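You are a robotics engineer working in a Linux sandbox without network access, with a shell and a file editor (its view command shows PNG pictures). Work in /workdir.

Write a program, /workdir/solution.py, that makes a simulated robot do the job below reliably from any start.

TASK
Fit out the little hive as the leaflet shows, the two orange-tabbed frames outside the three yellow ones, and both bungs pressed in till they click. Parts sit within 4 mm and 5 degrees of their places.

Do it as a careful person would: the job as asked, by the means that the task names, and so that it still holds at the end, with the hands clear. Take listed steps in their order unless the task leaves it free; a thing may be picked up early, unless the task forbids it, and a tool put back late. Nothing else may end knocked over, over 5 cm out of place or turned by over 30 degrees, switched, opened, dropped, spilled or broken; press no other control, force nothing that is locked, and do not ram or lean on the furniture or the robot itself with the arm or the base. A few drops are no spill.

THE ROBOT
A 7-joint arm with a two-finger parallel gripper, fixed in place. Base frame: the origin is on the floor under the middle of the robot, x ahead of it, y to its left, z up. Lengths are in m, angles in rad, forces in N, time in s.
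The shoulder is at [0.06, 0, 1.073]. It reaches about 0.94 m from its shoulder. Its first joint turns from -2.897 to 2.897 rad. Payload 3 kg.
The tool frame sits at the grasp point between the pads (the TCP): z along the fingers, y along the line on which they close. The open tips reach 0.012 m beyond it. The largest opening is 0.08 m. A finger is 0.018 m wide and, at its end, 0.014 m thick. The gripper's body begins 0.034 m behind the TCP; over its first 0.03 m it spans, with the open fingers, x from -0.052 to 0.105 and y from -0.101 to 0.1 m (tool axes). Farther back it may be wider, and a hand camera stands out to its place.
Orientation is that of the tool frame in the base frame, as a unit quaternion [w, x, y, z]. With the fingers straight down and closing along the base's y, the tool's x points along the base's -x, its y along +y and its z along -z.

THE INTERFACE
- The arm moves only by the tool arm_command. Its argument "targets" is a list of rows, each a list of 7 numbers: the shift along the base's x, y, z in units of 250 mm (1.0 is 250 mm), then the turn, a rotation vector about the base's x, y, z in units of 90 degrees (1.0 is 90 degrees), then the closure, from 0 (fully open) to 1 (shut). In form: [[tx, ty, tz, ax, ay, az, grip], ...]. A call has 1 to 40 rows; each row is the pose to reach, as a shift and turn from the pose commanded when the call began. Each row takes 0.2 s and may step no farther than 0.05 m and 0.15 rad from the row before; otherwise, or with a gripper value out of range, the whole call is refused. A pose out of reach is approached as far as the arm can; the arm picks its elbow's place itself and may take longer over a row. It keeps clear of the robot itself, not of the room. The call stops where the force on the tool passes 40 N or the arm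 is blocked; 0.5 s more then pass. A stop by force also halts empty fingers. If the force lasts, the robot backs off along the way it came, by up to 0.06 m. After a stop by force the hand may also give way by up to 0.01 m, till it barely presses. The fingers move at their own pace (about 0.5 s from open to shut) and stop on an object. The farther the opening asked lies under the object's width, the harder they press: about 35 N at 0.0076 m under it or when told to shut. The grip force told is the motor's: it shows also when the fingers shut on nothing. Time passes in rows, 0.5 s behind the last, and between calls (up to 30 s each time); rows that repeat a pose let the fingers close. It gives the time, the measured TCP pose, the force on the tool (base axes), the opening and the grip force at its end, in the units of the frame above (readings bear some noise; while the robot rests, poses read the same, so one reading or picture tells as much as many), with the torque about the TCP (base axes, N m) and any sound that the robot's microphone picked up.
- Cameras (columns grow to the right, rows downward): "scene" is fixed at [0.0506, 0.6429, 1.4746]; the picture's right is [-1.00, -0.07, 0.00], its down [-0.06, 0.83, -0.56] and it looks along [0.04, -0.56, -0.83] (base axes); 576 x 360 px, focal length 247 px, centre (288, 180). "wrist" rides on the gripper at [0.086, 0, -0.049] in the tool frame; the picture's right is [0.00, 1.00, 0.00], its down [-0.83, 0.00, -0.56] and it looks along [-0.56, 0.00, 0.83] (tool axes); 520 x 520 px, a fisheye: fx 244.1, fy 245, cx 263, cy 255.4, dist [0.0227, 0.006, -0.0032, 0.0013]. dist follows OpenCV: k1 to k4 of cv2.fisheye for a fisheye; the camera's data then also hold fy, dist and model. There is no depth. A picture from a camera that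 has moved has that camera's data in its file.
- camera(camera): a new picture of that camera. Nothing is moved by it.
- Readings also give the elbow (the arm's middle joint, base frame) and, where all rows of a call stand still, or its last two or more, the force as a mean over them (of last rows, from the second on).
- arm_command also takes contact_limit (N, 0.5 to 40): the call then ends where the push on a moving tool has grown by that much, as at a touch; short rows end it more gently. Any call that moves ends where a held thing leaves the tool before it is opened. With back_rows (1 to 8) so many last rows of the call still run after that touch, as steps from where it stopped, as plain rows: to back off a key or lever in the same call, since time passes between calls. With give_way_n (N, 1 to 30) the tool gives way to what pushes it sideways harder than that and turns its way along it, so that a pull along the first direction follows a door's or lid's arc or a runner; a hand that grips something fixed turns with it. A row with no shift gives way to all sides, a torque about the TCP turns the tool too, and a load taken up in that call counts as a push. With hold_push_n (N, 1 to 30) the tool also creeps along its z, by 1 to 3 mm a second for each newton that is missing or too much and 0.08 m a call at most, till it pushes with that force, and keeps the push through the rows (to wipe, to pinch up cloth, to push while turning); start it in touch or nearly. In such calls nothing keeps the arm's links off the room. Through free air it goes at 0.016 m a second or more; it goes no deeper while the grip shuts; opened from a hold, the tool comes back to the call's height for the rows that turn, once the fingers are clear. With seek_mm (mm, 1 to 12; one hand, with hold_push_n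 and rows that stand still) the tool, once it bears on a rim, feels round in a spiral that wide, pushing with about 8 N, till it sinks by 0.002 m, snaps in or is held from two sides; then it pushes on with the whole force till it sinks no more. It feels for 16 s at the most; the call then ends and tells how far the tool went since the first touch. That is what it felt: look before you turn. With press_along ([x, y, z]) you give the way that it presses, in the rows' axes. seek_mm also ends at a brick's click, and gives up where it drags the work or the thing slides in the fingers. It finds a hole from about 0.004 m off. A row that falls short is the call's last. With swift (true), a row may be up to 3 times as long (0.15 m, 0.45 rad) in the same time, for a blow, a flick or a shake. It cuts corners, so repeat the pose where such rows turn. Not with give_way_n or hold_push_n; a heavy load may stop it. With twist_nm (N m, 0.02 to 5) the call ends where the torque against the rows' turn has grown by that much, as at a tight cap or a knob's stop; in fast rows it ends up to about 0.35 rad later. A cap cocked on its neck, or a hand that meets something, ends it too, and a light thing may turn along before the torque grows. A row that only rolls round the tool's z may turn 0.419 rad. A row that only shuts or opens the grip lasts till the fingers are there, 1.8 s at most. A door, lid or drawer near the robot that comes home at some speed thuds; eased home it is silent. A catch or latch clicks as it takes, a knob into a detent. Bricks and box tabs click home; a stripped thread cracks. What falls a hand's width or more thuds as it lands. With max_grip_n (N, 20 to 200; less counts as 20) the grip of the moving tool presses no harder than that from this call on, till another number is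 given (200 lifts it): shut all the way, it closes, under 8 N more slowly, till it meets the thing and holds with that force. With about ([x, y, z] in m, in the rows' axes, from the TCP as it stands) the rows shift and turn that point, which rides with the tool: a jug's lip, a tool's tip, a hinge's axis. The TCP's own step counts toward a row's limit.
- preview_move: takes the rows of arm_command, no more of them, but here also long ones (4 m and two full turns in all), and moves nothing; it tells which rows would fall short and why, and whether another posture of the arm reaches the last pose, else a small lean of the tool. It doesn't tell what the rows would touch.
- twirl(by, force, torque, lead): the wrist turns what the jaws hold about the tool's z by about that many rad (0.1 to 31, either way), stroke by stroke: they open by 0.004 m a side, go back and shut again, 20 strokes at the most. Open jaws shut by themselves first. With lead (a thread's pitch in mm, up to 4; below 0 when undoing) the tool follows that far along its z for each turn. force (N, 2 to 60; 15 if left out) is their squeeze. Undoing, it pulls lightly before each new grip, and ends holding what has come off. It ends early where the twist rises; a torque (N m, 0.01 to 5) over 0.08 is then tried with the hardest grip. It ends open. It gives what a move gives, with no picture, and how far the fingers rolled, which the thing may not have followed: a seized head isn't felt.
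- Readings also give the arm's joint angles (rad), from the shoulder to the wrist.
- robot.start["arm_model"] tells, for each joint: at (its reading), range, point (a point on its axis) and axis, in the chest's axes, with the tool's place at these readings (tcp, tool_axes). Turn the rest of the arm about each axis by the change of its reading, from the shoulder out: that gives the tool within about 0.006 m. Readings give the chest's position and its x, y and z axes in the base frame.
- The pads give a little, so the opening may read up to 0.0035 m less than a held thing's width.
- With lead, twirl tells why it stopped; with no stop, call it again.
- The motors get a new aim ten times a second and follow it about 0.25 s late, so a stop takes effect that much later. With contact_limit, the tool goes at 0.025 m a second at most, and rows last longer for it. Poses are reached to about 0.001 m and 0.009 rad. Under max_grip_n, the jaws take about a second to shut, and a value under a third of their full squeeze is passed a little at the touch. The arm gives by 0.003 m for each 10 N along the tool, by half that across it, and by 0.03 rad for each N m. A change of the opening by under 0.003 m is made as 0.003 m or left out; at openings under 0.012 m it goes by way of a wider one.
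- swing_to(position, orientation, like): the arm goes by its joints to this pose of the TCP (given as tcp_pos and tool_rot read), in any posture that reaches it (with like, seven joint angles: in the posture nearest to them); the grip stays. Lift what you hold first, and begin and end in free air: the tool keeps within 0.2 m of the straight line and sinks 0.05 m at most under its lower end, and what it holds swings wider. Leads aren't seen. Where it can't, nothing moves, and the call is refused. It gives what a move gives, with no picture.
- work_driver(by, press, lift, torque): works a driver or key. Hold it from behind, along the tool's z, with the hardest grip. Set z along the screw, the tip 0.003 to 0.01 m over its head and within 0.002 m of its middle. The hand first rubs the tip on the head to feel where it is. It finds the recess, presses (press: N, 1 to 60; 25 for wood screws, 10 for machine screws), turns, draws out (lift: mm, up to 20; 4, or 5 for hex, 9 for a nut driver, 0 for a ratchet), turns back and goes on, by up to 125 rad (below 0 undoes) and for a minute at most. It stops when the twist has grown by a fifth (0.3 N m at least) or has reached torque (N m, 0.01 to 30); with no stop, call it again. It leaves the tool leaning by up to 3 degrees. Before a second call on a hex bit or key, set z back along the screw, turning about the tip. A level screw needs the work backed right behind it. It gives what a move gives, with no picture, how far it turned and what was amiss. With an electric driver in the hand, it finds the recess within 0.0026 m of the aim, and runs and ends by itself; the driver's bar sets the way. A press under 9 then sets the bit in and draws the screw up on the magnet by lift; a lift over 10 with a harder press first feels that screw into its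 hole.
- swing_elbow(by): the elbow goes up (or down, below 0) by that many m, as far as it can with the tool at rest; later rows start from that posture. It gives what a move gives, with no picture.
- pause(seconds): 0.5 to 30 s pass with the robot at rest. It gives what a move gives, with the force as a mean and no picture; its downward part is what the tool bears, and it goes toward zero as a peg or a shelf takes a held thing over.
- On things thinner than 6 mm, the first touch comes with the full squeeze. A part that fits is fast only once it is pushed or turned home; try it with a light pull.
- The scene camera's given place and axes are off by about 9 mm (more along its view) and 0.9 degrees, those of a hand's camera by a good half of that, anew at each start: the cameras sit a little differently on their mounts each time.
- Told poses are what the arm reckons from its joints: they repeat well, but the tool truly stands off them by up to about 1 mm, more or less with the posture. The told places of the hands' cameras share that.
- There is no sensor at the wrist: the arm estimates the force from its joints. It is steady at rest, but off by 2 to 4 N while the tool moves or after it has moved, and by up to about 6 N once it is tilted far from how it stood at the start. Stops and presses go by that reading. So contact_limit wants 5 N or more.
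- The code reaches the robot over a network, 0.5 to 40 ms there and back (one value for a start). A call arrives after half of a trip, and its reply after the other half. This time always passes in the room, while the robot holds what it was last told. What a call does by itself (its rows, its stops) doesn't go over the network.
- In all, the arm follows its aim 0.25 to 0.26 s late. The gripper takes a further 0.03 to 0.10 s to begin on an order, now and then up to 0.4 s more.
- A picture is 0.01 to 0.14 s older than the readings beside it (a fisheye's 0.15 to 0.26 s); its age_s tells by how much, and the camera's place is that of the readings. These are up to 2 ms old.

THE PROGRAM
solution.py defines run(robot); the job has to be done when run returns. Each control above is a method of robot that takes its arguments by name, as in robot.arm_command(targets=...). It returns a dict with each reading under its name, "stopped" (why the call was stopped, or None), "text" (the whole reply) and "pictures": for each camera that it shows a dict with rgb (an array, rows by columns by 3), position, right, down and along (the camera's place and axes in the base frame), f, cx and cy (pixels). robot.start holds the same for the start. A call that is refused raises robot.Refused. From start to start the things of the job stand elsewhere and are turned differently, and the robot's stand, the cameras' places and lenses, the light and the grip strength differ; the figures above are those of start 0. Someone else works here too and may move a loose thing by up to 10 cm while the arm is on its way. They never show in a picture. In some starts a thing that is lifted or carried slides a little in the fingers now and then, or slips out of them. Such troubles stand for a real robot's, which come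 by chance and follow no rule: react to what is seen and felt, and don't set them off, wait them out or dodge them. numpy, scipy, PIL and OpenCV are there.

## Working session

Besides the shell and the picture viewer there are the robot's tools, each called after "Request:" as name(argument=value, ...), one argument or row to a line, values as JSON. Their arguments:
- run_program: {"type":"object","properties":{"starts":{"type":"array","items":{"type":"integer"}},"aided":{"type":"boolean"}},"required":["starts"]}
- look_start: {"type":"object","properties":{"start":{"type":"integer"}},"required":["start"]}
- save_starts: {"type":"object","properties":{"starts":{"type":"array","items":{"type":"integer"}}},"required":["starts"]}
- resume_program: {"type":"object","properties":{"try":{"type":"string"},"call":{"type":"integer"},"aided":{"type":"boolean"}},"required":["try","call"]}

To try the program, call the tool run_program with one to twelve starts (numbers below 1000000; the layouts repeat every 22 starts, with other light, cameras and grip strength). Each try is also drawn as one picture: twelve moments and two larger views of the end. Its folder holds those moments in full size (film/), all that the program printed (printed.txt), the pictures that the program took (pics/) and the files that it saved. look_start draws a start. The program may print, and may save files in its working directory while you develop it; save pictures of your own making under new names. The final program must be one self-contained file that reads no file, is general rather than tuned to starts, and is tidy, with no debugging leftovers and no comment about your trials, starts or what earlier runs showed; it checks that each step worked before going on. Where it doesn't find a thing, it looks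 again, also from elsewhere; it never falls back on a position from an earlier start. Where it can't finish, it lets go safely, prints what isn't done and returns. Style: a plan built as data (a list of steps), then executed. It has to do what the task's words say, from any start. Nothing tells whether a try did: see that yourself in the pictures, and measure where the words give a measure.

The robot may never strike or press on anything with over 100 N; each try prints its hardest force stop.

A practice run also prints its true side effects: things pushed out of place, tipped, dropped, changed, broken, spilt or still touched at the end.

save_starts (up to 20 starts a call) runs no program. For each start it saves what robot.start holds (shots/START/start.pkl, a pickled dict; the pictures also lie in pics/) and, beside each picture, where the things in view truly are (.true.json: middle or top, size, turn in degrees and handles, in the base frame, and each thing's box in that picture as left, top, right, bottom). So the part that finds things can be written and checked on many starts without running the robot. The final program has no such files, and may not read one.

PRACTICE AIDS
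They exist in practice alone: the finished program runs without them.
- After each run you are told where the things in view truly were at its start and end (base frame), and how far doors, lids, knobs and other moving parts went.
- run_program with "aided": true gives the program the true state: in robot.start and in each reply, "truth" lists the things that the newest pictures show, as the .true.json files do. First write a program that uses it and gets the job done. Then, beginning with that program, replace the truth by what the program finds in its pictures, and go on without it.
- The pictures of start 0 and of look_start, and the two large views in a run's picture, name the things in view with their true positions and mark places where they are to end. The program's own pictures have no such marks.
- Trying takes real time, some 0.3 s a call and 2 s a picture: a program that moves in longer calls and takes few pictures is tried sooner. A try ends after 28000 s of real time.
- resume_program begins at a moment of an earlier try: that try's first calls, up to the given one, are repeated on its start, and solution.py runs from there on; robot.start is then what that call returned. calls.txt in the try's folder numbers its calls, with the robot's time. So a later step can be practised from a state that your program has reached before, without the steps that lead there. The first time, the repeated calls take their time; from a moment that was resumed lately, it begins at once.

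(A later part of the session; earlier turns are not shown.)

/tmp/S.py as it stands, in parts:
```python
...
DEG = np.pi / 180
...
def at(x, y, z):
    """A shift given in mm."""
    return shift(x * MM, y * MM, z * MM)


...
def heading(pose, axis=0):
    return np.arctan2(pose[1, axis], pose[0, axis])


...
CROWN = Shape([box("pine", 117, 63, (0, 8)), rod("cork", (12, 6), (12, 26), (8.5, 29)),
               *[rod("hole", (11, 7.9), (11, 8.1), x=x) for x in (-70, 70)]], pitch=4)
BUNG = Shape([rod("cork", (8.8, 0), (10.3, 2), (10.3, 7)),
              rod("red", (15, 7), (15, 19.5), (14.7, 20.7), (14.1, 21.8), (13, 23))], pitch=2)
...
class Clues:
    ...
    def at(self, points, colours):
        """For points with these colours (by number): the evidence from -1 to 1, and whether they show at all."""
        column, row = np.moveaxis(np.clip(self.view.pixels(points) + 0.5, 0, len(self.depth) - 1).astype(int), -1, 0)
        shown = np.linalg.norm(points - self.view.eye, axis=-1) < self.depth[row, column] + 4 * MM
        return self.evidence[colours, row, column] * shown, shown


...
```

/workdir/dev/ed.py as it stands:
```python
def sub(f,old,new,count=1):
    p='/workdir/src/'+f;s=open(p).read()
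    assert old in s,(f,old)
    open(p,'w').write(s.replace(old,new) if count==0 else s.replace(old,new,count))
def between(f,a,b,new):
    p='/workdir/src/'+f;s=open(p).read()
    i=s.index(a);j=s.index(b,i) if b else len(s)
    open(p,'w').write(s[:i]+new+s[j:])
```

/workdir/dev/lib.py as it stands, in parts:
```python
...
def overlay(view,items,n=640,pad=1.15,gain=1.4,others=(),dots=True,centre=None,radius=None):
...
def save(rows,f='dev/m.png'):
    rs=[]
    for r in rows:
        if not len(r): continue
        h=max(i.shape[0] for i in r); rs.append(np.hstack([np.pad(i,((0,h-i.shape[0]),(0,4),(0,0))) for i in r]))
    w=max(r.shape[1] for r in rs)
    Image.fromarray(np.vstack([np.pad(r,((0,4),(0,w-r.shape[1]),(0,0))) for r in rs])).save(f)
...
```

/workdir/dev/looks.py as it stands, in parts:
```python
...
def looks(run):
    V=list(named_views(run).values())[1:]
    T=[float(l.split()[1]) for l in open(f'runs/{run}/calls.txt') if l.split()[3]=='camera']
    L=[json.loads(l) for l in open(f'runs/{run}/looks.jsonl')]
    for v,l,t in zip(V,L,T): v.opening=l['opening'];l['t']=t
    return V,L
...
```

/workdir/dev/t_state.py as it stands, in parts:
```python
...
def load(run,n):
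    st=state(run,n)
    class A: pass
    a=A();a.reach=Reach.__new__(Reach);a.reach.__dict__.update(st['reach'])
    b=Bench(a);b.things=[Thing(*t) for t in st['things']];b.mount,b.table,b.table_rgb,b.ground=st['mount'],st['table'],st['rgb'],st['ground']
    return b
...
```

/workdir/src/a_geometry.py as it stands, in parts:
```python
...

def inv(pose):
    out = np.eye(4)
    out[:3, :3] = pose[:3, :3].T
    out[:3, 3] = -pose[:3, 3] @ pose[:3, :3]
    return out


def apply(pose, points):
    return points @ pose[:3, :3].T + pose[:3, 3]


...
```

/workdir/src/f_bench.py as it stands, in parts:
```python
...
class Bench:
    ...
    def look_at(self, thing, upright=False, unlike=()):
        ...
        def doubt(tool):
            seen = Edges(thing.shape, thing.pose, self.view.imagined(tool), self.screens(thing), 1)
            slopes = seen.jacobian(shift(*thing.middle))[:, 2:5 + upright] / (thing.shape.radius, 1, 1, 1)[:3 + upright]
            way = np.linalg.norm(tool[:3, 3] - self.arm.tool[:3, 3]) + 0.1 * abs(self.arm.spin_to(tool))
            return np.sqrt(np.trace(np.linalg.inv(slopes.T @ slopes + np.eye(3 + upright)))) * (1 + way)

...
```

```bash
cd /workdir; cat dev/x_slip.py dev/x_log.py; cat dev/sh.sh dev/ed.py; cut -c1-200 runs/020_start3/log.txt | grep -v "^   confirm\|in hand" | tail -60
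```

```text
import random
DROPS = 4
_carry = Job.carry_over
def _carry2(j, goal):
    b, arm = j.bench, j.arm
    if not hasattr(j, "drops"):
        j.rnd = random.Random(int(abs(b.hive.pose[0, 3]) * 1e7))
        j.drops = set(j.rnd.sample(POOL, DROPS))
    n = PLAN.index(j.todo()[0])
    if n in j.drops and apart(b.held.pose, goal)[0] > .03 and np.linalg.norm(arm.tool[:3, 3] - (j.origin @ j.way.grip.pose)[:3, 3]) < .01:
        j.drops.remove(n)
        tool = b.above(raised(goal @ inv(b.in_hand), .02))
        got = []; real = arm.run; arm.run = lambda poses, **o: got.append(poses) or True
        arm.travel(tool, b.level(), b.outline(), 0.03); arm.run = real
        poses = got[0]; cut = j.rnd.randint(int(.2 * len(poses)), len(poses) - 1)
        if cut > 30:
            if not arm.run(poses[:cut - 20]): raise Trouble(arm.reply["stopped"])
            poses, cut = poses[cut - 20:], 20
        rows = [[*((p - arm.tool)[:3, 3] / 0.25), *(rotvec(p @ inv(arm.tool)) / (np.pi / 2)), 1 if i < cut else 1 - (j.way.grip.width + .010) / .08] for i, p in enumerate(poses[:min(cut + 2, len(poses))] + [poses[min(cut + 1, len(poses) - 1)]] * 3)]
        arm._note(arm.robot.arm_command(targets=np.round(rows, 5).tolist()))
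        arm.move(raised(arm.tool, .03))
        arm.set_opening(0.0)
        log("  FORCED DROP", cut, len(poses), arm.opening / MM)
        raise Trouble("forced drop")
    return _carry(j, goal)
Job.carry_over = _carry2
_do = Job.do
def _do2(j, step):
    try: _do(j, step)
    except Trouble as t:
        print("GAVE UP", step.words, t); log("GAVE UP", t)
        j.let_go()
        j.plan = [s for s in j.plan if s is not step and s.base != step.part]
        j.bad = getattr(j, "bad", 0) + 1
        if j.bad > 1: raise
Job.do = _do2
POOL = list(range(13))
ATTEMPTS = 8
import json, pickle
_look = Bench.look
def _look2(b):
    cam = b.arm.robot.camera
    got = {}
    class R:
        def camera(s, camera):
            got.update(cam(camera=camera)); return got
    real, b.arm.robot = b.arm.robot, R()
    try: v = _look(b)
    finally: b.arm.robot = real
    tr = got.get("truth") or []
    tr = tr["things"] if isinstance(tr, dict) and "things" in tr else tr
    b.truth = {**getattr(b, "truth", {}), **{n: [t for t in tr if t["name"] == n] for n in {t["name"] for t in tr}}}
    print(json.dumps(dict(t=got.get("time_s"), opening=v.opening, held=b.held and b.held.name, truth=tr, things=[(t.name, t.pose.round(5).tolist(), t.fitted) for t in b.things])), file=open("looks.jsonl", "a"))
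    return v
Bench.look = _look2
_TN={'hive':'hive box','orange frame':'full comb frame','yellow frame':'wax sheet frame','grid':'queen excluder grid','feeder':'green feeder','float':'cork float','gate':'entrance gate','crown board':'crown board','bung':'red bung','roof':'hive roof'}
_again = Bench.find_again
def _again2(b, thing, hints=()):
    b.truth = {}
    first = sum(1 for _ in open("looks.jsonl"))
    try: _again(b, thing, hints)
    finally:
        tt = [t for t in b.truth.get(_TN.get(thing.name), []) if all(np.linalg.norm(x.middle - t["centre"]) > .008 for x in b.named(thing.name) if x is not thing)]
        log("   TRUTH look", first, [(t["centre"], t["tilt"]) for t in tt], "hive frame", apply(inv(b.hive.pose), thing.middle) / MM)
Bench.find_again = _again2
_choose = Job.choose
def _choose2(j, step):
    b = j.bench; j.n = getattr(j, "n", 0) + 1
    if j.taken is not None and not j.taken.fitted:
        pickle.dump(dict(things=[(t.name, t.pose, t.fitted) for t in b.things], mount=b.mount, table=b.table, rgb=b.table_rgb, ground=b.ground, time=j.arm.reply["time_s"], asked=j.arm.asked, reach=j.arm.reach.__dict__, step=j.plan.index(step), taken=b.things.index(j.taken)), open(f"state{100 + j.n}.pkl", "wb"))
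        log("  state", 100 + j.n)
    return _choose(j, step)
Job.choose = _choose2
short () 
{ 
    sed -E 's/stopped in row ([0-9]+): the force on the tool changed.*as the tool got/touch \1/; s/: the held thing left the tool; the commanded pose is now the measured one/ LEFT/' | grep -v -E '^(tcp_pos|tool_rot|force|wrist_t|gripper_w|grip_f|joint|elbow|chest|time_s)' | cut -c1-${1:-150}
}
export OMP_NUM_THREADS=1 OPENBLAS_NUM_THREADS=1
two() { python3 $1 "$2" "${@:4}" > /tmp/a.txt 2>&1 & python3 $1 "$3" "${@:4}" > /tmp/b.txt 2>&1; wait; cat /tmp/a.txt /tmp/b.txt; }
def sub(f,old,new,count=1):
    p='/workdir/src/'+f;s=open(p).read()
    assert old in s,(f,old)
    open(p,'w').write(s.replace(old,new) if count==0 else s.replace(old,new,count))
def between(f,a,b,new):
    p='/workdir/src/'+f;s=open(p).read()
    i=s.index(a);j=s.index(b,i) if b else len(s)
    open(p,'w').write(s[:i]+new+s[j:])
   dragged [-0.7, -1.3, 0.2, 0.1, 0.0, 0.5] [0.3, -3.1, 0.1] 10.9
  state 111
  way float False False 0.02 0.0 12.0 28.0 [540.59, -222.99, 756.68] 90.0 True
   grip 10.9 27.8 [-0.3, -0.1, -0.3, -0.0, -0.2, -0.0]
   put down -0.48
  state 112
  way float False False 45.0 45.0 12.0 28.0 [540.0, -200.0, 739.68] 0.0 True
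   grip 10.9 28.0 [-0.1, -0.6, -0.2, -0.0, 0.1, -0.3]
   put down -0.44
  state 113
  way float True False 0.0 0.11 12.0 28.0 [821.6, 205.83, 811.34] 0.11 True
   grip 11.2 28.3 [-0.3, -0.2, -0.3, 0.2, 0.4, -0.3]
   left (0, 0) -0.58 [-1.3, 1.0, 1.6] [-0.14, -0.04, -0.01]
   sits float 0.71 [-1.3, -0.3, -0.5, -0.6, 1.2, -0.0]
== gate in front of the entrance 672.8
  way gate False False 0.0 9.0 50.0 66.0 [506.11, 270.78, 757.75] 81.0 True
   grip 49.7 27.8 [-0.1, -0.1, 0.4, -0.2, 0.3, 0.1]
   put down -0.09
  state 115
  way gate True False 56.0 2.61 15.0 31.0 [748.7, 124.99, 770.99] 2.39 True
   grip 15.6 28.3 [-0.2, 0.2, 0.5, 0.0, 0.3, 0.0]
   left (0, 0) 0.08 [-0.5, -0.2, -2.4] [0.05, -0.26, 0.12]
   sits gate 0.64 [1.0, 0.3, -2.5, 2.3, -0.2, -0.7]
== crown board on the hive 764.9
   sits orange frame 0.85 [0.2, -0.4, -1.0, -0.1, -0.1, 0.7]
   sits orange frame 0.74 [0.6, 0.2, -1.3, 0.2, -0.1, 0.4]
   sits yellow frame 0.71 [1.8, -0.1, -0.8, -0.1, -1.1, 0.3]
   sits yellow frame 0.66 [-1.0, -0.3, -1.3, -0.0, 0.9, 0.5]
   sits yellow frame 0.73 [0.3, -0.6, -1.2, 0.1, 0.1, 0.3]
   sits grid 0.74 [2.5, -0.2, -1.6, -0.2, -0.9, 0.3]
   sits feeder 0.66 [0.1, 0.4, 0.4, 0.4, 0.1, 0.4]
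   sits float 0.69 [-2.0, -0.0, -0.7, -0.8, 0.9, 1.1]
   sits gate 0.0 [0.0, 0.0, 0.0, -0.0, 0.0, -0.0]
   sits gate 0.63 [-0.2, -0.0, -2.0, 2.2, 1.0, 0.5]
  way crown board True False 0.0 0.11 24.0 40.0 [738.88, 194.27, 861.35] 0.11 True
   grip 22.9 28.2 [0.4, -0.7, 0.8, -0.3, 0.2, 0.2]
  FORCED DROP 11 24 0.0
  TROUBLE forced drop
   search crown board [950.37, 950.13, 950.08, 950.07, 949.84, 948.51, 918.84, 917.72] [[601.0, 397.0, 776.0]]
   seen crown board 0.84 0.9 [600.4, 396.72, 775.83] 14.32
   TRUTH look 73 [([0.601, 0.397, 0.776], 14)] hive frame [-111.95, 218.54, 36.9]
  state 117
  way crown board True False 14.32 0.11 24.0 40.0 [739.48, 194.28, 861.35] 0.11 True
   grip 22.9 27.8 [0.6, -0.3, -0.4, -0.1, -0.1, 0.2]
   left (0, 0) 0.56 [-0.2, 0.9, 1.6] [-0.11, -0.54, 0.04]
   sits crown board 0.86 [-0.3, 0.6, 1.3, 0.1, -0.0, 0.4]
== first bung pressed in 920.2
  way bung True False 0.0 0.11 30.0 46.0 [670.36, 185.54, 862.36] 0.11 True
   grip 28.6 27.5 [-0.3, -0.3, -0.3, 0.3, 0.2, -0.2]
   stop: stopped in row 7: the force on the tool changed by as much as was asked; the commanded pose now lies on the row's line, as far along as the tool got [] [-0.8, 1.4, 1.0] [-0.08, 0.0, 0.16]
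   left (0, 0) 7.27 [-0.8, 1.4, 1.0] [-0.08, 0.0, 0.16]
   stop: stopped in row 16: the force on the tool changed by as much as was asked; the commanded pose now lies on the row's line, as far along as the tool got ['heard: snap'] [-0.6, 1.1, 0.9] [-0.05, 
   pressed 0.17 True
   sits bung 0.74 [-2.8, 3.0, 5.0, -1.7, 0.1, -0.0]
   sits bung 0.28 [-3.9, -2.2, -0.6, -0.5, 0.1, -0.0]
  TROUBLE the bung does not sit in its place
   search bung [10.02, 9.65, 9.51, 8.9, 8.66, 8.52, 7.82, 7.74] [[671.0, 182.0, 877.0]]
   seen bung 0.06 0.49 [670.66, 181.56, 877.17] 109.2
   search bung [24.1, 19.08, 18.92, 18.46, 16.87, 12.12, 11.42, 10.75] [[474.0, -52.0, 789.0]]
   TRUTH look 90 [([0.671, 0.184, 0.874], 0)] hive frame [nan, nan, nan]
```

```bash
cd /workdir; cat dev/looks.py dev/lib.py dev/t_state.py; grep -n -A22 "== first bung" runs/020_start3/log.txt | cut -c1-200; cat src/c_vision.py
```

```text
import sys;sys.path.insert(0,'/workdir/dev')
from t_state import *
def looks(run):
    V=list(named_views(run).values())[1:]
    T=[float(l.split()[1]) for l in open(f'runs/{run}/calls.txt') if l.split()[3]=='camera']
    L=[json.loads(l) for l in open(f'runs/{run}/looks.jsonl')]
    for v,l,t in zip(V,L,T): v.opening=l['opening'];l['t']=t
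    return V,L
def after(L,t): return [i for i,l in enumerate(L) if l['t']>t+.1][0]
import sys,glob,json,os,time
import numpy as np,cv2
from PIL import Image
os.chdir('/workdir')
src=''.join(open(f).read() for f in sorted(glob.glob('src/*.py')))
import types
S=types.ModuleType('S'); sys.modules['S']=S; open('/tmp/S.py','w').write(src); exec(compile(src,'/tmp/S.py','exec'),S.__dict__)
globals().update({k:v for k,v in S.__dict__.items() if not k.startswith('__')})
def pic(p):
    c=json.load(open(p+'.json')); c['rgb']=np.array(Image.open(p+'.png').convert('RGB')); return c
_c=pic('start0/pics/000_wrist'); 
def _told(c):
    T=shift(*c['position']); T[:3,:3]=Rotation.from_matrix(np.array([c['right'],c['down'],c['along']]).T).as_matrix(); return T
def tool_of(r):
    q=r['tool_rot']; T=shift(*r['tcp_pos']); T[:3,:3]=Rotation.from_quat([*q[1:],q[0]]).as_matrix(); return T
def run_views(run,mount=np.zeros(6),opening=0.08):
    import pickle
    d=glob.glob(f'runs/{run}')+glob.glob(f'runs/{run}_*'); d=d[0]; s=int(d.split('start')[1])
    fs=sorted(glob.glob(d+'/pics/*wrist.png')); cs=[pic(f[:-4]) for f in fs]
    st=pickle.load(open(f'shots/{s if os.path.exists(f"shots/{s}") else s%22}/start.pkl','rb'))
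    M=inv(_told(st['pictures']['wrist']))@tool_of(st)
    return [View(c,_told(c)@M,opening,mount) for c in cs]
def truth(s):
    th={}
    for c in ('scene','wrist'):
        for t in json.load(open(f'shots/{s}/pics/000_{c}.true.json'))['things']: th[(t['name'],tuple(t['centre']))]=t
    return list(th.values())
def true_pose(t,shape):
    R=turn(z=t['yaw']*DEG)
    if t['tilt'] and 'gate' in t['name']: R=R@turn(x=t['tilt']*DEG)
    return shift(*t['centre'])@R@shift(*-shape.middle)
def overlay(view,items,n=640,pad=1.15,gain=1.4,others=(),dots=True,centre=None,radius=None):
    sh,T=items[0]; c=apply(T,sh.middle if centre is None else np.array(centre)*MM); rad=(sh.radius if radius is None else radius*MM)*pad
    d=unit(c-view.eye); u=unit(np.cross(d,[0,0,1.]) if abs(d[2])<0.97 else np.cross(d,view.pose[:3,1])); v=np.cross(d,u)
    a=(np.arange(n)+.5)/n*2*rad-rad
    P=c+a[None,:,None]*u+a[:,None,None]*v
    m=view.pixels(P).astype(np.float32); im=cv2.remap(view.rgb,m[...,0],m[...,1],cv2.INTER_CUBIC)
    im=np.clip(255*(im/255.)**(1/gain),0,255).astype(np.uint8)
    L=np.linalg.norm(c-view.eye)
    for sh,T in items:
        if not dots: break
        i=visible_edges(sh,T,view,others); p=apply(T,sh.edge[i])-view.eye; p=p*(L/(p@d))[:,None]
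        for x,y in zip((p@u+rad)/2/rad*n-.5,(p@v+rad)/2/rad*n-.5):
            if abs(x)<3000 and abs(y)<3000: cv2.circle(im,(int(x*16),int(y*16)),20,(255,0,0),-1,cv2.LINE_AA,4)
    return im
def save(rows,f='dev/m.png'):
    rs=[]
    for r in rows:
        if not len(r): continue
        h=max(i.shape[0] for i in r); rs.append(np.hstack([np.pad(i,((0,h-i.shape[0]),(0,4),(0,0))) for i in r]))
    w=max(r.shape[1] for r in rs)
    Image.fromarray(np.vstack([np.pad(r,((0,4),(0,w-r.shape[1]),(0,0))) for r in rs])).save(f)
def grid(ims,cols): save([ims[i:i+cols] for i in range(0,len(ims),cols)])

def refine_model(shape,T,V,sym=(0,1),others=(),show=True,free=(2,3,4),widths=(3,2,1.5,1,1),minw=6):
    """solve for a shift of each axis-aligned plane (mm)"""
    E=[Edges(shape,T,v,others,6) for v in V]; E=[e for e in E if len(e.index)>3]
    keys={}
    def key(p,n):
        a=int(np.abs(n).argmax())
        if abs(n[a])<0.999:
            if shape.smooth.any() and abs(n[2])<0.01: return ('r',round(float(np.hypot(p[0] if abs(p[0])<.04 else abs(p[0])-.07,p[1]))*1000),1),1
            return ('s',round(float(p@n)*1000,1),round(abs(n[2]),1)),1
        c=round(p[a]*1000,2); s=int(np.sign(n[a]))
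        if a in sym and c<0: return ('xyz'[a],-c,-s),1
        return ('xyz'[a],c,s),1
    rows=[]
    for e in E:
        r=[]
        for k,i in enumerate(e.index):
            p=shape.edge[i];n1,n2=shape.one[i],shape.two[i];g=e.rate[k]@T[:3,:3]
            if shape.smooth[i]: r.append([(keys.setdefault(key(p,unit(n1+n2)+[0.01,0.05,0])[0],len(keys)),g@unit(n1+n2))]);continue
            A=np.linalg.pinv(np.array([n1,n2]))
            r.append([(keys.setdefault(key(p,n)[0],len(keys)),g@A[:,j]) for j,n in enumerate((n1,n2))])
        rows.append(r)
    Js=[]
    for e,r in zip(E,rows):
        J=np.zeros((len(r),len(keys)))
        for k,x in enumerate(r):
            for j,g in x: J[k,j]+=g*0.0015
        Js.append(np.c_[J,(e.jacobian(T)*[.02,.02,.02,.002,.002,.002])[:,list(free)]])
    a=settle(E,Js,np.zeros(Js[0].shape[1]),widths)
    W=sum((J**2).T@e.match(J@a,1)[1] for e,J in zip(E,Js))
    if show:
        print(' | '.join(f"{k[0]}{k[1]:g}{'+' if k[2]>0 else '-'} -> {k[1]+(k[2] if k[0] in 'xyz' else 1)*a[j]*1.5:.1f} ({W[j]:.0f})" for k,j in sorted(keys.items()) if W[j]>minw))
        print('pose',np.round(a[len(keys):]*np.array([1.146,1.146,1.146,2,2,2])[list(free)],2))
    return a

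def state(run,n):
    import pickle
    return pickle.load(open((glob.glob(f'runs/{run}')+glob.glob(f'runs/{run}*'))[0]+f'/state{n}.pkl','rb'))
def named_views(run,opening=0.08):
    d=(glob.glob(f'runs/{run}')+glob.glob(f'runs/{run}*'))[0]
    V=run_views(run,state(run,0)['mount'],opening)
    return dict(zip([int(os.path.basename(f).split('_')[0]) for f in sorted(glob.glob(d+'/pics/*wrist.png'))],V))
import sys;sys.path.insert(0,'/workdir/dev')
from t_stock import *
def load(run,n):
    st=state(run,n)
    class A: pass
    a=A();a.reach=Reach.__new__(Reach);a.reach.__dict__.update(st['reach'])
    b=Bench(a);b.things=[Thing(*t) for t in st['things']];b.mount,b.table,b.table_rgb,b.ground=st['mount'],st['table'],st['rgb'],st['ground']
    return b
if __name__=='__main__':
  for s in eval(sys.argv[2]):
    b=load(f'{sys.argv[1]}_start{s}/'[:-1],0) if 0 else load(f'{sys.argv[1]}_start{s}',0);report(b,s%22)
193:== first bung pressed in 920.2
194-  way bung True False 0.0 0.11 30.0 46.0 [670.36, 185.54, 862.36] 0.11 True
195-   confirm bung 0.68 0.94 [0.9, 0.1, 0.0, 0.0, 0.0, 0.0]
196-   grip 28.6 27.5 [-0.3, -0.3, -0.3, 0.3, 0.2, -0.2]
197-   in hand [0.72, 0.72] [1.1, 0.6, -0.4, -0.1, -0.7, 0.0]
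198-   confirm crown board 0.79 0.69 [-0.3, -0.2, -0.0, -0.0, -0.0, 0.3]
199-   stop: stopped in row 7: the force on the tool changed by as much as was asked; the commanded pose now lies on the row's line, as far along as the tool got [] [-0.8, 1.4, 1.0] [-0.08, 0.0, 0.16]
200-   left (0, 0) 7.27 [-0.8, 1.4, 1.0] [-0.08, 0.0, 0.16]
201-   stop: stopped in row 16: the force on the tool changed by as much as was asked; the commanded pose now lies on the row's line, as far along as the tool got ['heard: snap'] [-0.6, 1.1, 0.9] [-0.
202-   pressed 0.17 True
203-   confirm crown board 0.65 0.68 [2.4, 0.1, 0.0, -0.0, -0.0, 0.0]
204-   sits bung 0.74 [-2.8, 3.0, 5.0, -1.7, 0.1, -0.0]
205-   confirm crown board 0.43 0.67 [1.4, 1.2, 0.0, 0.0, 0.0, -0.1]
206-   sits bung 0.28 [-3.9, -2.2, -0.6, -0.5, 0.1, -0.0]
207-  TROUBLE the bung does not sit in its place
208-   search bung [10.02, 9.65, 9.51, 8.9, 8.66, 8.52, 7.82, 7.74] [[671.0, 182.0, 877.0]]
209-   seen bung 0.06 0.49 [670.66, 181.56, 877.17] 109.2
210-   search bung [24.1, 19.08, 18.92, 18.46, 16.87, 12.12, 11.42, 10.75] [[474.0, -52.0, 789.0]]
211-   TRUTH look 90 [([0.671, 0.184, 0.874], 0)] hive frame [nan, nan, nan]
# ---------------------------------------------------------------- pictures

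class View:
    """A picture of the hand camera, with the state of the hand when it was taken."""

    def __init__(self, picture, tool, opening, mount):
        self.rgb = np.asarray(picture["rgb"], np.uint8)
        self.image = cv2.GaussianBlur(self.rgb.astype(np.float32), (0, 0), 0.6)
        self.focal = np.array([picture["f"], picture["fy"]])
        self.centre = np.array([picture["cx"], picture["cy"]])
        self.bend = np.r_[picture["dist"][::-1], 1.0]
        self.told = shift(*picture["position"])
        axes = np.array([picture["right"], picture["down"], picture["along"]]).T
        self.told[:3, :3] = Rotation.from_matrix(axes).as_matrix()
        self.tool, self.opening = tool, opening
        self.load = []
        self.likeness = {}
        self.set_mount(mount)

    def imagined(self, tool):
        """What this view would be with the tool, and all that it holds, at another pose."""
        view, change = copy.copy(self), tool @ inv(self.tool)
        view.tool, view.pose, view.eye = tool, change @ self.pose, apply(change, self.eye)
        view.load = [(shape, change @ pose) for shape, pose in self.load]
        return view

    def set_mount(self, mount):
        self.pose = self.told @ shift(*mount[3:]) @ turn(*mount[:3])
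        self.eye = self.pose[:3, 3]

    def pixels(self, points):
        local = (points - self.eye) @ self.pose[:3, :3]
        off = np.hypot(local[..., 0], local[..., 1]) + 1e-12
        angle = np.arctan2(off, local[..., 2])
        return local[..., :2] * (angle * np.polyval(self.bend, angle ** 2) / off)[..., None] * self.focal + self.centre

    def rays(self, pixels):
        flat = (pixels - self.centre) / self.focal
        angle = bent = np.linalg.norm(flat, axis=-1, keepdims=True)
        for _ in range(6):
            angle = bent / np.polyval(self.bend, angle ** 2)
        return np.concatenate([unit(flat) * np.sin(angle), np.cos(angle)], -1) @ self.pose[:3, :3].T

    def on_level(self, pixels, height):
        rays = self.rays(pixels)
        return self.eye + rays * ((height - self.eye[2]) / np.minimum(rays[..., 2:], -1e-6))

    def shows(self, points, others=()):
        """Which points are in the picture and hidden neither by the hand, nor its load, nor the other things."""
        pixels = self.pixels(points)
        size = np.array(self.rgb.shape[1::-1])
        seen = (np.abs(pixels - size / 2) < size / 2 - 6).all(1)
        seen &= np.linalg.norm((pixels - self.centre) / self.focal, axis=1) < 1.1
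        _, *fingers = hand_parts(self.tool, self.opening)
        screens = [(*near, 1.5 * MM) for near in fingers + self.load] + [(*other, 0.5 * MM) for other in others]
        for shape, pose, grow in screens:
            back = inv(pose)
            seen[seen] = ~shape.hides(apply(back, self.eye), apply(back, points[seen]), grow)
        local, eye = apply(inv(self.tool), points), apply(inv(self.tool), self.eye)
        behind = local[:, 2] - eye[2] < (local[:, 0] - eye[0]) * (-32 * MM - eye[2]) / (20 * MM - eye[0])
        return seen & ~behind

    def sample(self, pixels, image=None):
        pixels = pixels.astype(np.float32)
        return cv2.remap(self.image if image is None else image, pixels[..., 0], pixels[..., 1],
                         cv2.INTER_LINEAR, borderMode=cv2.BORDER_REPLICATE)


def visible_edges(shape, pose, view, others=()):
    """Indices of the shape's edge points that should show as edges in the view."""
    eye = apply(inv(pose), view.eye)
    sight = unit(eye - shape.edge)
    one, two = (sight * shape.one).sum(1), (sight * shape.two).sum(1)
    able = np.where(shape.smooth, one * two <= 0, np.maximum(one, two) > 0.02)
    index = np.flatnonzero(able & (np.abs((sight * shape.tangent).sum(1)) < 0.97))
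    index = index[view.shows(apply(pose, shape.edge[index]), others)]
    return index[~shape.hides(eye, shape.edge[index] + 0.5 * MM * sight[index])]


class Edges:
    """What a view shows across each visible edge point of a thing, up to `reach` pixels to either side."""
    STEP = 0.5

    def __init__(self, shape, pose, view, others, reach):
        self.index = visible_edges(shape, pose, view, others)
        self.view, self.reach = view, reach
        self.points = apply(pose, shape.edge[self.index])
        pixels = view.pixels(self.points)
        slope = np.stack([view.pixels(self.points + 0.1 * MM * e) - pixels for e in np.eye(3)], -1) / (0.1 * MM)
        along = unit(np.einsum("nij,nj->ni", slope, shape.tangent[self.index] @ pose[:3, :3].T))
        across = along[:, ::-1] * (1, -1)
        self.rate = np.einsum("ni,nij->nj", across, slope)
        self.offsets = np.arange(-reach, reach + 0.1, self.STEP)
        self.strength = self.peak = self.place = np.zeros((len(pixels), len(self.offsets)))
        if not len(pixels):
            return
        wider = np.arange(-reach - 1.5, reach + 1.6, self.STEP)
        line = pixels[:, None] + wider[:, None] * across[:, None]
        colour = sum(view.sample(line + k * along[:, None]) for k in (-1.2, 0, 1.2)) / 3
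        step = np.linalg.norm(colour[:, 4:] - colour[:, :-4], axis=2)
        before, here, after = step[:, :-2], step[:, 1:-1], step[:, 2:]
        faint = 7 + 0.09 * colour[:, 3:-3].mean(2)
        self.strength = here ** 2 / (here ** 2 + faint ** 2)
        self.peak = self.strength * ((here >= before) & (here > after))
        nudge = (after - before) / np.maximum(4 * here - 2 * before - 2 * after, 1e-3)
        self.place = self.offsets + self.STEP * np.clip(nudge, -0.5, 0.5)

    def jacobian(self, frame):
        """Pixels across the edge for each small turn and shift of the thing in this frame."""
        return np.c_[np.cross(self.points - frame[:3, 3], self.rate) @ frame[:3, :3], self.rate @ frame[:3, :3]]

    def match(self, expected, width):
        """For each point, the picture's edge nearest to the expected offset, and a weight for it."""
        weights = self.peak * np.exp(-0.5 * ((self.place - expected[:, None]) / width) ** 2)
        best = np.arange(len(weights)), weights.argmax(1)
        return self.place[best], weights[best]

    def votes(self, expected, width):
        """For each column of expected offsets, how well the picture's edges agree with it."""
        near = np.exp(-0.5 * ((self.offsets[:, None] - self.offsets) / width) ** 2)
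        merit = np.minimum(self.peak ** 2 @ near, np.max(self.peak ** 2, axis=1, keepdims=True))
        merit[:, [0, -1]] = merit.mean(1, keepdims=True)
        bins = np.clip((expected + self.reach) / self.STEP + 0.5, 0, len(self.offsets) - 1).astype(int)
        return np.take_along_axis(merit, bins, 1).sum(0)


def settle(edges, jacobians, start, widths):
    """Robust least squares on matched edges; the unknowns are scaled to a spread of one."""
    answer = np.zeros(len(start))
    for width in widths:
        normal, right = np.eye(len(start)) * 2.0, -2.0 * start
        for seen, jacobian in zip(edges, jacobians):
            offset, weight = seen.match(jacobian @ answer, width)
            normal += jacobian.T * weight @ jacobian
            right += jacobian.T * weight @ offset
        answer = np.linalg.solve(normal, right)
    return answer


def fit(shape, pose, views, frame, spread, others=(), rounds=3):
    """Move the pose till the shape's edges lie on the views' edges.

    `spread` tells how far off it may be, as turns about and shifts along the frame's axes.
    Returns the pose and the share of its visible edges that are there.
    """
    spread = np.asarray(spread, float)
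    scale = np.diag(spread)[:, spread > 0]
    total = np.zeros(scale.shape[1])
    random = np.random.default_rng(1)

    def moved(by):
        step = scale @ by
        return frame @ shift(*step[3:]) @ turn(*step[:3]) @ inv(frame) @ pose

    for search in (1.0, 0.3, 0, 0)[-rounds - 1:]:
        nearest = min(np.linalg.norm(view.eye - apply(pose, shape.middle)) for view in views)
        sway = np.linalg.norm(spread[3:]) + np.linalg.norm(spread[:3]) * shape.radius
        reach = int(np.clip(1.3 * search * sway * 245 / nearest, 4, 30))
        edges = [Edges(shape, moved(total), view, others, reach) for view in views]
        edges = [seen for seen in edges if len(seen.index)]
        if sum(len(seen.index) for seen in edges) < 12:
            return pose, 0.0
        jacobians = [seen.jacobian(frame) @ scale for seen in edges]
        if search:
            best = np.zeros(len(total))
            for size in search * np.array([1, 0.4, 0.15]):
                tries = best + size * np.r_[[0 * best], random.uniform(-1.6, 1.6, (700, len(best)))]
                width = max(0.9, 0.22 * reach * size / search)
                votes = sum(seen.votes(j @ tries.T, width) for seen, j in zip(edges, jacobians))
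                best = tries[np.argmax(votes * np.exp(-0.02 * ((total + tries) ** 2).sum(1)))]
            total = total + best
        else:
            step = settle(edges, jacobians, total, (1.5, 1.2, 1.0, 0.8, 0.8))
            total = total + step
    found = np.concatenate([seen.match(j @ step, 1.0)[1] for seen, j in zip(edges, jacobians)])
    return moved(total), found.mean()


def fit_standing(shape, pose, views, others=(), astray=8 * MM, askew=5 * DEG):
    """The fit of a thing that rests on something level."""
    return fit(shape, pose, views, shift(*apply(pose, shape.middle)), (0, 0, askew, astray, astray, 0), others)


def fit_freely(kind, pose, views, others, size):
    """The fit of a thing that may be tilted in any way.  A round one is given the roll that makes its x level."""
    spread = size * np.array([6 * DEG, 6 * DEG, 6 * DEG * (not kind.round), 4 * MM, 4 * MM, 4 * MM])
    pose, share = fit(kind.shape, pose, views, pose @ shift(*kind.shape.middle), spread, others)
    return pose @ turn(z=-np.arctan2(pose[2, 0], pose[2, 1]) * kind.round), share


def best_views(shape, pose, views, others, count=4):
    """The views that show most of the placed shape."""
    middle = apply(pose, shape.middle)
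    return sorted(views, key=lambda v: -len(visible_edges(shape, pose, v, others)) / np.linalg.norm(v.eye - middle))[:count]


def mount_from_features(views):
    """How the camera sits on the hand, from spots that show in more than one view."""
    sift, matcher = cv2.SIFT_create(1200, contrastThreshold=0.012), cv2.BFMatcher()
    spots = []
    for view in views:
        keys, codes = sift.detectAndCompute(cv2.cvtColor(view.rgb, cv2.COLOR_RGB2GRAY), None)
        rays = view.rays(np.array([key.pt for key in keys]) - 0.25)
        clear = view.shows(view.eye + 0.3 * rays)
        spots.append((rays[clear] @ view.pose[:3, :3], codes[clear]))
    pairs = []
    for i, j in itertools.combinations(range(len(views)), 2):
        if 0.03 < np.linalg.norm(views[i].eye - views[j].eye) < 0.4:
            pairs += [(i, j, *spots[i][0][a.queryIdx], *spots[j][0][a.trainIdx])
                      for a, b in matcher.knnMatch(spots[i][1], spots[j][1], k=2) if a.distance < 0.7 * b.distance]
    pairs = np.array(pairs).reshape(-1, 8)
    told = np.array([view.told for view in views])

    def misfit(mount, some):
        poses = told @ shift(*mount[3:]) @ turn(*mount[:3])
        one, two = poses[some[:, 0].astype(int)], poses[some[:, 1].astype(int)]
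        a = np.einsum("nij,nj->ni", one[:, :3, :3], some[:, 2:5])
        b = np.einsum("nij,nj->ni", two[:, :3, :3], some[:, 5:8])
        base = unit(one[:, :3, 3] - two[:, :3, 3])
        across = np.cross(base, a), np.cross(base, b)
        return 245 * (across[0] * b).sum(1) / np.sqrt((across[0] ** 2 + across[1] ** 2).sum(1))

    mount = np.zeros(6)
    for width in (5, 2, 1, 0.5):
        good = pairs[np.abs(misfit(mount, pairs)) < 4 * width]
        mount = least_squares(lambda m: np.r_[misfit(m, good), m / 0.02], mount,
                              loss="cauchy", f_scale=width, x_scale=0.01).x
    return mount


def mount_from_edges(views, mount, standing):
    """Refine the mount together with the table's height and the poses of things that stand on it.

    `standing` is a list of (shape, pose).  Returns the mount and the new poses.
    """
    poses = [pose for _, pose in standing]
    mount_spread = np.array([0.005] * 3 + [2 * MM] * 3)
    spread = np.array([0, 0, 0.02, 2 * MM, 2 * MM, 2 * MM])
    for widths in ((2.5, 2, 1.5), (1.2, 1, 0.8, 0.8)):
        edges, jacobians = [], []
        for k, (shape, _) in enumerate(standing):
            others = [(standing[n][0], poses[n]) for n in range(len(poses)) if n != k]
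            for view in views:
                seen = Edges(shape, poses[k], view, others, 5)
                own = seen.jacobian(shift(*poses[k][:3, 3])) * spread
                jacobian = np.zeros((len(own), 7 + 3 * len(poses)))
                jacobian[:, :6] = -seen.jacobian(view.pose) * mount_spread
                jacobian[:, [7 + 3 * k, 8 + 3 * k, 9 + 3 * k, 6]] = own[:, 2:]
                edges.append(seen)
                jacobians.append(jacobian)
        step = settle(edges, jacobians, np.zeros(7 + 3 * len(poses)), widths)
        mount = mount + step[:6] * mount_spread
        for view in views:
            view.set_mount(mount)
        for k, pose in enumerate(poses):
            yaw, x, y, z = step[[7 + 3 * k, 8 + 3 * k, 9 + 3 * k, 6]] * spread[2:]
            poses[k] = shift(*(pose[:3, 3] + (x, y, z))) @ turn(z=yaw) @ shift(*-pose[:3, 3]) @ pose
    return mount, poses
```

```bash
cd /workdir; cat > /tmp/v.py <<'E'
import sys;sys.path.insert(0,'/workdir/dev')
from looks import *
V,L=looks('020_start3')
ims=[]
for i in (87,88,89):
    th=[t for t in L[i]['things'] if t[0]=='crown board'][0]; T=np.array(th[1])
    tr=[t for t in L[i]['truth'] if t['name'] in('crown board','red bung')]
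    print(i,L[i]['t'],T[:3,3],heading(T)/DEG,[(t['name'],t['centre'],t['yaw'],t['tilt']) for t in tr], V[i].eye, V[i].opening)
    ims.append(overlay(V[i],[(CROWN,T),(BUNG,T@at(-70,0,1))],n=420,others=()))
    ims.append(overlay(V[i],[(BUNG,T@at(-70,0,1))],n=420,pad=2))
save([ims[0::2],ims[1::2]])
E
python3 /tmp/v.py
```

```text
87 943.8 [0.7396  0.1944  0.86135] 7.291570063543282 [('crown board', [0.739, 0.194, 0.876], 8.0, 0), ('red bung', [0.671, 0.186, 0.922], -90.0, 1), ('red bung', [0.532, -0.025, 0.751], -148.0, 0)] [0.65670489 0.27077037 0.98408407] 0.0286
88 957.5 [0.73929 0.19412 0.86135] 7.599569258887876 [('crown board', [0.74, 0.193, 0.876], 8.0, 0), ('red bung', [0.671, 0.184, 0.874], -89.0, 0), ('red bung', [0.532, -0.025, 0.751], -148.0, 0)] [0.65573789 0.26798668 0.97579741] 0.0398
89 960.9 [0.74168 0.19452 0.86135] 7.601284916490438 [('crown board', [0.74, 0.193, 0.876], 8.0, 0), ('red bung', [0.671, 0.184, 0.874], -89.0, 0), ('red bung', [0.532, -0.025, 0.751], -148.0, 0)] [0.62461148 0.21211694 0.97441085] 0.0398
```

View /workdir/dev/m.png

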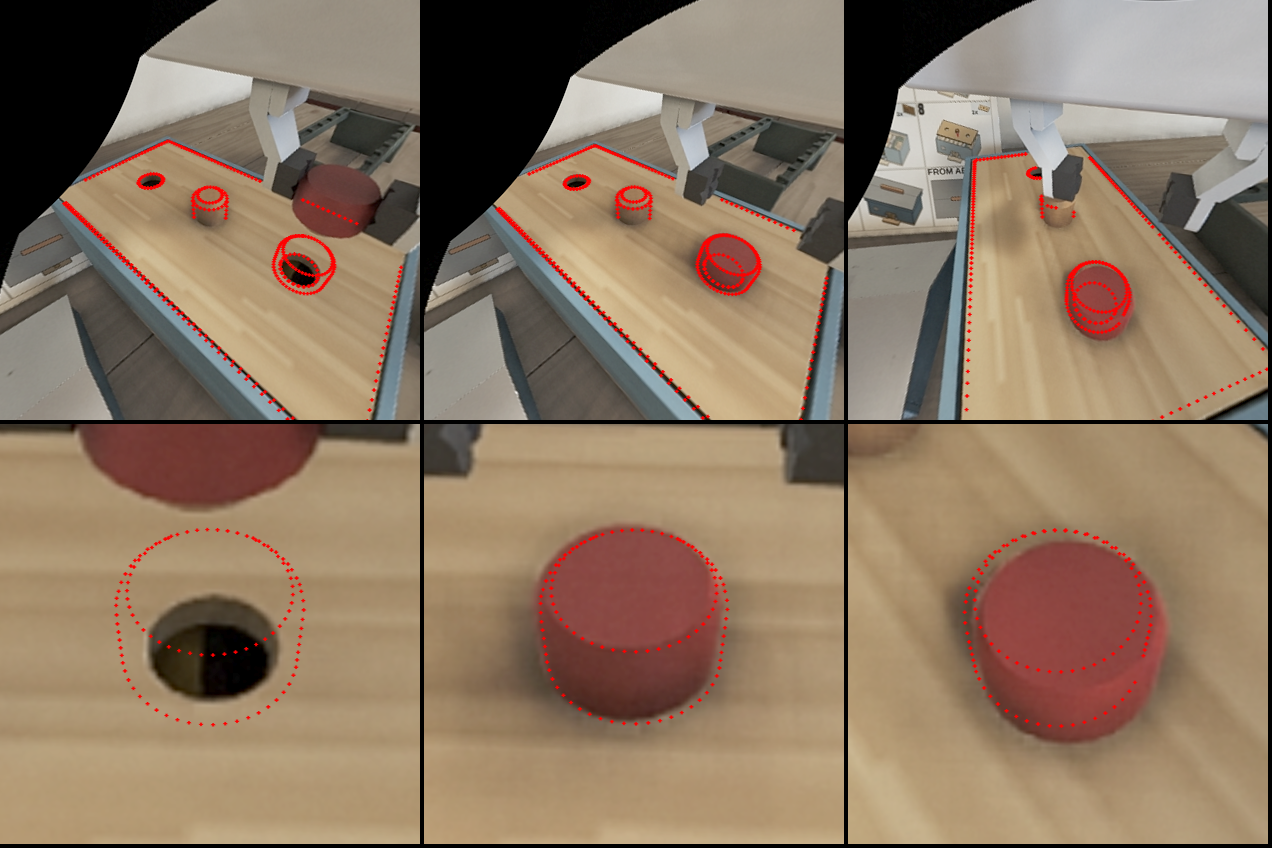

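```bash
cd /workdir; cat > /tmp/v.py <<'E'
import json,numpy as np,glob,pickle
L=[json.loads(l) for l in open('runs/020_start3/looks.jsonl')]
for i in (60,70,80,85,87,88,89):
    print(i,[(t[0][:5],round(float(np.linalg.det(np.array(t[1])[:3,:3])),4)) for t in L[i]['things'] if t[0] in('hive','crown board')])
for r in sorted(glob.glob('runs/018_*')+glob.glob('runs/016_*')):
    f=sorted(glob.glob(r+'/state*.pkl'),key=lambda f:int(f.split('state')[-1][:-4]))
    if f:
        st=pickle.load(open(f[-1],'rb')); print(r,f[-1][-8:],max(abs(np.linalg.det(t[1][:3,:3])-1) for t in st['things']))
E
python3 /tmp/v.py; grep -n -A5 "def moved" /tmp/src_before/f_bench.py
```

```text
60 [('hive', 1.0), ('crown', 1.0)]
70 [('hive', 0.9982), ('crown', 1.0)]
80 [('hive', 0.9982), ('crown', 1.0)]
85 [('hive', 0.9945), ('crown', 0.9945)]
87 [('hive', 0.9945), ('crown', 0.9945)]
88 [('hive', 0.9945), ('crown', 0.9837)]
89 [('hive', 0.9945), ('crown', 0.9518)]
runs/016_start1 te12.pkl 5.1602118116389484e-05
runs/016_start10 te12.pkl 4.240168109959086e-07
runs/016_start11 ate2.pkl 1.1102230246251565e-15
runs/016_start12 te12.pkl 0.00016351914476453455
runs/016_start13 te12.pkl 2.1527562826917368e-05
runs/016_start2 te12.pkl 3.326298619710233e-05
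runs/016_start3 te12.pkl 7.399963627530148e-05
runs/016_start4 te12.pkl 1.954126847447668e-06
runs/016_start5 te12.pkl 1.0619089376717739e-05
runs/016_start6 te12.pkl 6.748659450828143e-06
runs/016_start8 te12.pkl 6.752727130798775e-06
runs/016_start9 te12.pkl 6.574944217629941e-06
runs/018_start0 ate3.pkl 2.489120021209601e-13
runs/018_start1 ate3.pkl 7.771561172376096e-15
runs/018_start14 ate1.pkl 8.881784197001252e-16
runs/018_start15 ate3.pkl 8.193445921733655e-14
runs/018_start16 ate3.pkl 1.3944401189291966e-13
runs/018_start17 ate3.pkl 1.056932319443149e-13
runs/018_start18 ate3.pkl 1.0507150705052481e-12
runs/018_start19 ate3.pkl 1.7863488466218769e-13
runs/018_start20 ate3.pkl 7.178702077226262e-13
runs/018_start21 ate3.pkl 7.582823258189819e-14
runs/018_start9 ate3.pkl 6.45039577307216e-14
104:    def moved(self, thing, pose):
105-        change = pose @ inv(thing.pose)
106-        for part in self.whole(thing):
107-            part.pose = change @ part.pose
108-
109-    def outline(self):
```

```bash
cd /workdir; python3 - <<'E'
import sys;sys.path.insert(0,'dev')
from ed import *
between('a_geometry.py','def inv(pose):','def apply(pose','')
sub('a_geometry.py','import numpy as np\n','import numpy as np\nfrom numpy.linalg import inv\n')
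sub('f_bench.py','np.linalg.inv(slopes','inv(slopes')
E
grep -n "linalg.inv" src/*; . dev/sh.sh; for s in 2 7 21; do echo "#### $s"; grep -v "^   confirm\|^[a-z]" runs/020_start$s/log.txt | short 170 | grep -B8 -A14 -m1 "TROUBLE\|FORCED" ; done
```

```text
#### 2
   left (0, 0) 25.72 [-0.3, 0.9, 0.5] [0.1, -0.15, -0.03]
   in hand [0.72, 0.72] [0.6, -0.3, -0.5, 1.7, -0.1, 0.5]
   stop: touch 5 [] [-2.8, -0.2, 2.3] [0.06, -0.31, 0.0]
   left (0, 0) 1.47 [-2.8, -0.2, 2.3] [0.06, -0.31, 0.0]
   sits yellow frame 0.78 [-0.4, 0.2, -1.7, 0.2, 1.1, 0.2]
== yellow frame in slot 4 236.1
  way yellow frame True False 0.0 0.0 30.0 46.0 [767.17, 149.2, 766.29] 0.0 True
   grip 29.4 29.9 [0.0, -0.2, 0.4, 0.0, 0.2, -0.2]
  FORCED DROP 20 29 0.0
  TROUBLE forced drop
   search yellow frame [400.69, 398.15, 395.64, 395.25, 395.12, 394.21, 394.2, 394.2] [[730.0, 98.0, 875.0]]
   seen yellow frame 0.51 0.95 [730.84, 97.55, 873.63] 90.48
   TRUTH look 23 [([0.729, 0.098, 0.874], 91)] hive frame [-63.47, -26.18, 133.33]
  state 106
  way yellow frame False False 0.0 60.44 30.0 46.0 [680.0, 280.0, 740.29] 0.0 False
#### 7
   search gate [82.59, 81.92, 79.85, 73.29, 61.51, 60.48, 49.0, 45.63] [[486.0, 140.0, 760.0]]
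   seen gate 0.47 0.57 [486.66, 140.44, 759.84] 85.95
== orange frame in slot 1 95.1
  way orange frame True False 0.0 0.0 30.0 46.0 [736.27, 299.44, 765.39] 0.0 True
   grip 29.6 34.9 [-0.6, -0.2, -0.6, 0.2, -0.3, 0.1]
  FORCED DROP 22 37 0.0
  TROUBLE forced drop
   search orange frame [420.87, 406.26, 405.62, 405.54, 405.13, 405.03, 404.88, 385.46] [[739.0, 246.0, 764.0]]
   seen orange frame 0.71 0.9 [738.77, 246.51, 763.96] 88.07
   TRUTH look 16 [([0.739, 0.246, 0.763], 88)] hive frame [-40.16, -4.12, 24.57]
  state 102
  way orange frame True False 0.0 0.0 30.0 46.0 [736.27, 299.44, 765.39] 0.0 True
   grip 29.6 35.5 [-0.3, -0.4, -0.4, -0.4, -0.2, 0.4]
   in hand [0.66, 0.66] [1.4, 0.8, -0.7, 0.4, -0.0, -0.2]
   stop: touch 4 [] [-0.5, 0.0, 2.2] [-0.02, -0.12, -0.01]
   left (0, 0) 8.81 [-0.5, 0.0, 2.2] [-0.02, -0.12, -0.01]
   in hand [0.67, 0.67] [-0.2, 0.2, 0.2, 0.2, -0.1, 0.2]
   stop: touch 4 [] [0.2, 0.8, 3.0] [0.03, 0.05, -0.15]
   left (0, 0) 8.57 [0.2, 0.8, 3.0] [0.03, 0.05, -0.15]
   in hand [0.68, 0.68] [0.1, 0.3, 0.1, 0.0, 0.1, 0.1]
#### 21
   left (0, 0) 13.48 [2.1, -1.1, -0.7] [-0.26, 0.53, 0.11]
   in hand [0.59, 0.7] [-0.7, -0.0, 9.9, 0.1, 0.6, 0.3]
   stop: touch 4 [] [1.9, -1.4, 0.5] [-0.25, 0.32, 0.0]
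   left (0, 0) 0.21 [1.9, -1.4, 0.5] [-0.25, 0.32, 0.0]
   sits orange frame 0.68 [-0.7, -0.0, -0.7, -0.0, 0.7, 0.3]
== yellow frame in slot 2 162.3
  way yellow frame True False 0.0 0.0 30.0 46.0 [613.99, 237.48, 765.6] 0.0 True
   grip 29.5 32.0 [-0.2, 0.2, -0.5, 0.2, -0.3, 0.3]
  FORCED DROP 12 16 0.0
  TROUBLE forced drop
   search yellow frame [4.26, 2.31, 2.28, 2.16, 2.14, 2.11, 2.0, 1.57] [[655.0, 16.0, 797.0]]
   seen yellow frame 0.51 0.68 [655.05, 14.63, 796.42] 5.03
   TRUTH look 17 [([0.613, 0.284, 0.819], 6)] hive frame [-289.53, -22.01, 56.7]
  state 104
  way yellow frame True False 6.49 0.0 30.0 46.0 [613.99, 237.48, 765.6] 0.0 True
   grip 29.2 31.1 [0.3, -0.7, 0.4, -0.1, 0.1, -0.1]
   out [0.0, 0.0, 68.66]
   in hand [0.64, 0.64] [1.2, 0.3, -3.7, -0.1, -0.4, -0.1]
   stop: touch 9 [] [0.7, -0.9, 1.4] [-0.29, 0.15, 0.29]
   left (0, 0) 73.87 [0.7, -0.9, 1.4] [-0.29, 0.15, 0.29]
   in hand [0.63, 0.63] [0.1, 0.3, -0.1, -0.1, -0.0, -0.1]
   stop: touch 8 [] [1.7, -0.9, 0.4] [-0.16, 0.43, 0.15]
   left (0, 0) 76.69 [1.7, -0.9, 0.4] [-0.16, 0.43, 0.15]
```

```bash
cd /workdir; . dev/sh.sh; tail -5 runs/020_start2/log.txt | short 200; cat runs/020_start2/printed.txt | short 300 | tail -5; tail -4 runs/020_start2/calls.txt | cut -c1-300;  grep -v "^   confirm\|^[a-z]" runs/020_start21/log.txt | short 170 | grep -B22 -m1 "== yellow frame in slot 2"
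```

```text
   search yellow frame [400.69, 398.15, 395.64, 395.25, 395.12, 394.21, 394.2, 394.2] [[730.0, 98.0, 875.0]]
   seen yellow frame 0.51 0.95 [730.84, 97.55, 873.63] 90.48
   TRUTH look 23 [([0.729, 0.098, 0.874], 91)] hive frame [-63.47, -26.18, 133.33]
  state 106
  way yellow frame False False 0.0 60.44 30.0 46.0 [680.0, 280.0, 740.29] 0.0 False
yellow frame in slot 4: forced drop
Stopped: row 5 steps farther than a row can; nothing moved.
Not done: yellow frame in slot 4; grid beside the frames; feeder behind the grid; float in the feeder; gate in front of the entrance; crown board on the hive; first bung pressed in; second bung pressed in; roof on top.
147 313.2 s arm_command
148 316.2 s swing_to
149 317.4 s arm_command
150 318.5 s arm_command
   search gate [462.09, 461.85, 461.82, 461.72, 461.63, 461.25, 451.39, 278.01] [[479.0, 237.0, 750.0]]
   seen gate 0.75 0.95 [478.87, 237.07, 749.58] 65.89
== orange frame in slot 1 37.4
  way orange frame True False 0.0 0.0 30.0 46.0 [617.04, 208.37, 765.6] 0.0 True
   grip 29.5 30.4 [0.3, -0.1, 0.1, 0.2, -0.0, 0.3]
   in hand [0.62, 0.63] [0.6, 0.6, 3.1, -0.0, -0.1, -0.5]
   stop: touch 4 [] [1.2, -0.2, 0.7] [-0.24, 0.28, 0.13]
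   left (0, 0) 0.52 [1.2, -0.2, 0.7] [-0.24, 0.28, 0.13]
   sits orange frame 0.73 [-0.3, -1.3, -2.2, -0.1, 1.5, -0.2]
== orange frame in slot 5 105.4
  way orange frame True False 0.0 0.0 30.0 46.0 [606.63, 323.85, 765.6] 0.0 True
   grip 29.5 31.2 [0.2, 0.4, -0.1, -0.0, 0.0, -0.1]
   in hand [0.66, 0.66] [-0.3, 0.5, -0.2, -0.1, -0.3, -0.5]
   stop: touch 39 [] [2.1, -1.1, -0.7] [-0.26, 0.53, 0.11]
   left (0, 0) 13.48 [2.1, -1.1, -0.7] [-0.26, 0.53, 0.11]
   in hand [0.59, 0.7] [-0.7, -0.0, 9.9, 0.1, 0.6, 0.3]
   stop: touch 4 [] [1.9, -1.4, 0.5] [-0.25, 0.32, 0.0]
   left (0, 0) 0.21 [1.9, -1.4, 0.5] [-0.25, 0.32, 0.0]
   sits orange frame 0.68 [-0.7, -0.0, -0.7, -0.0, 0.7, 0.3]
== yellow frame in slot 2 162.3
```

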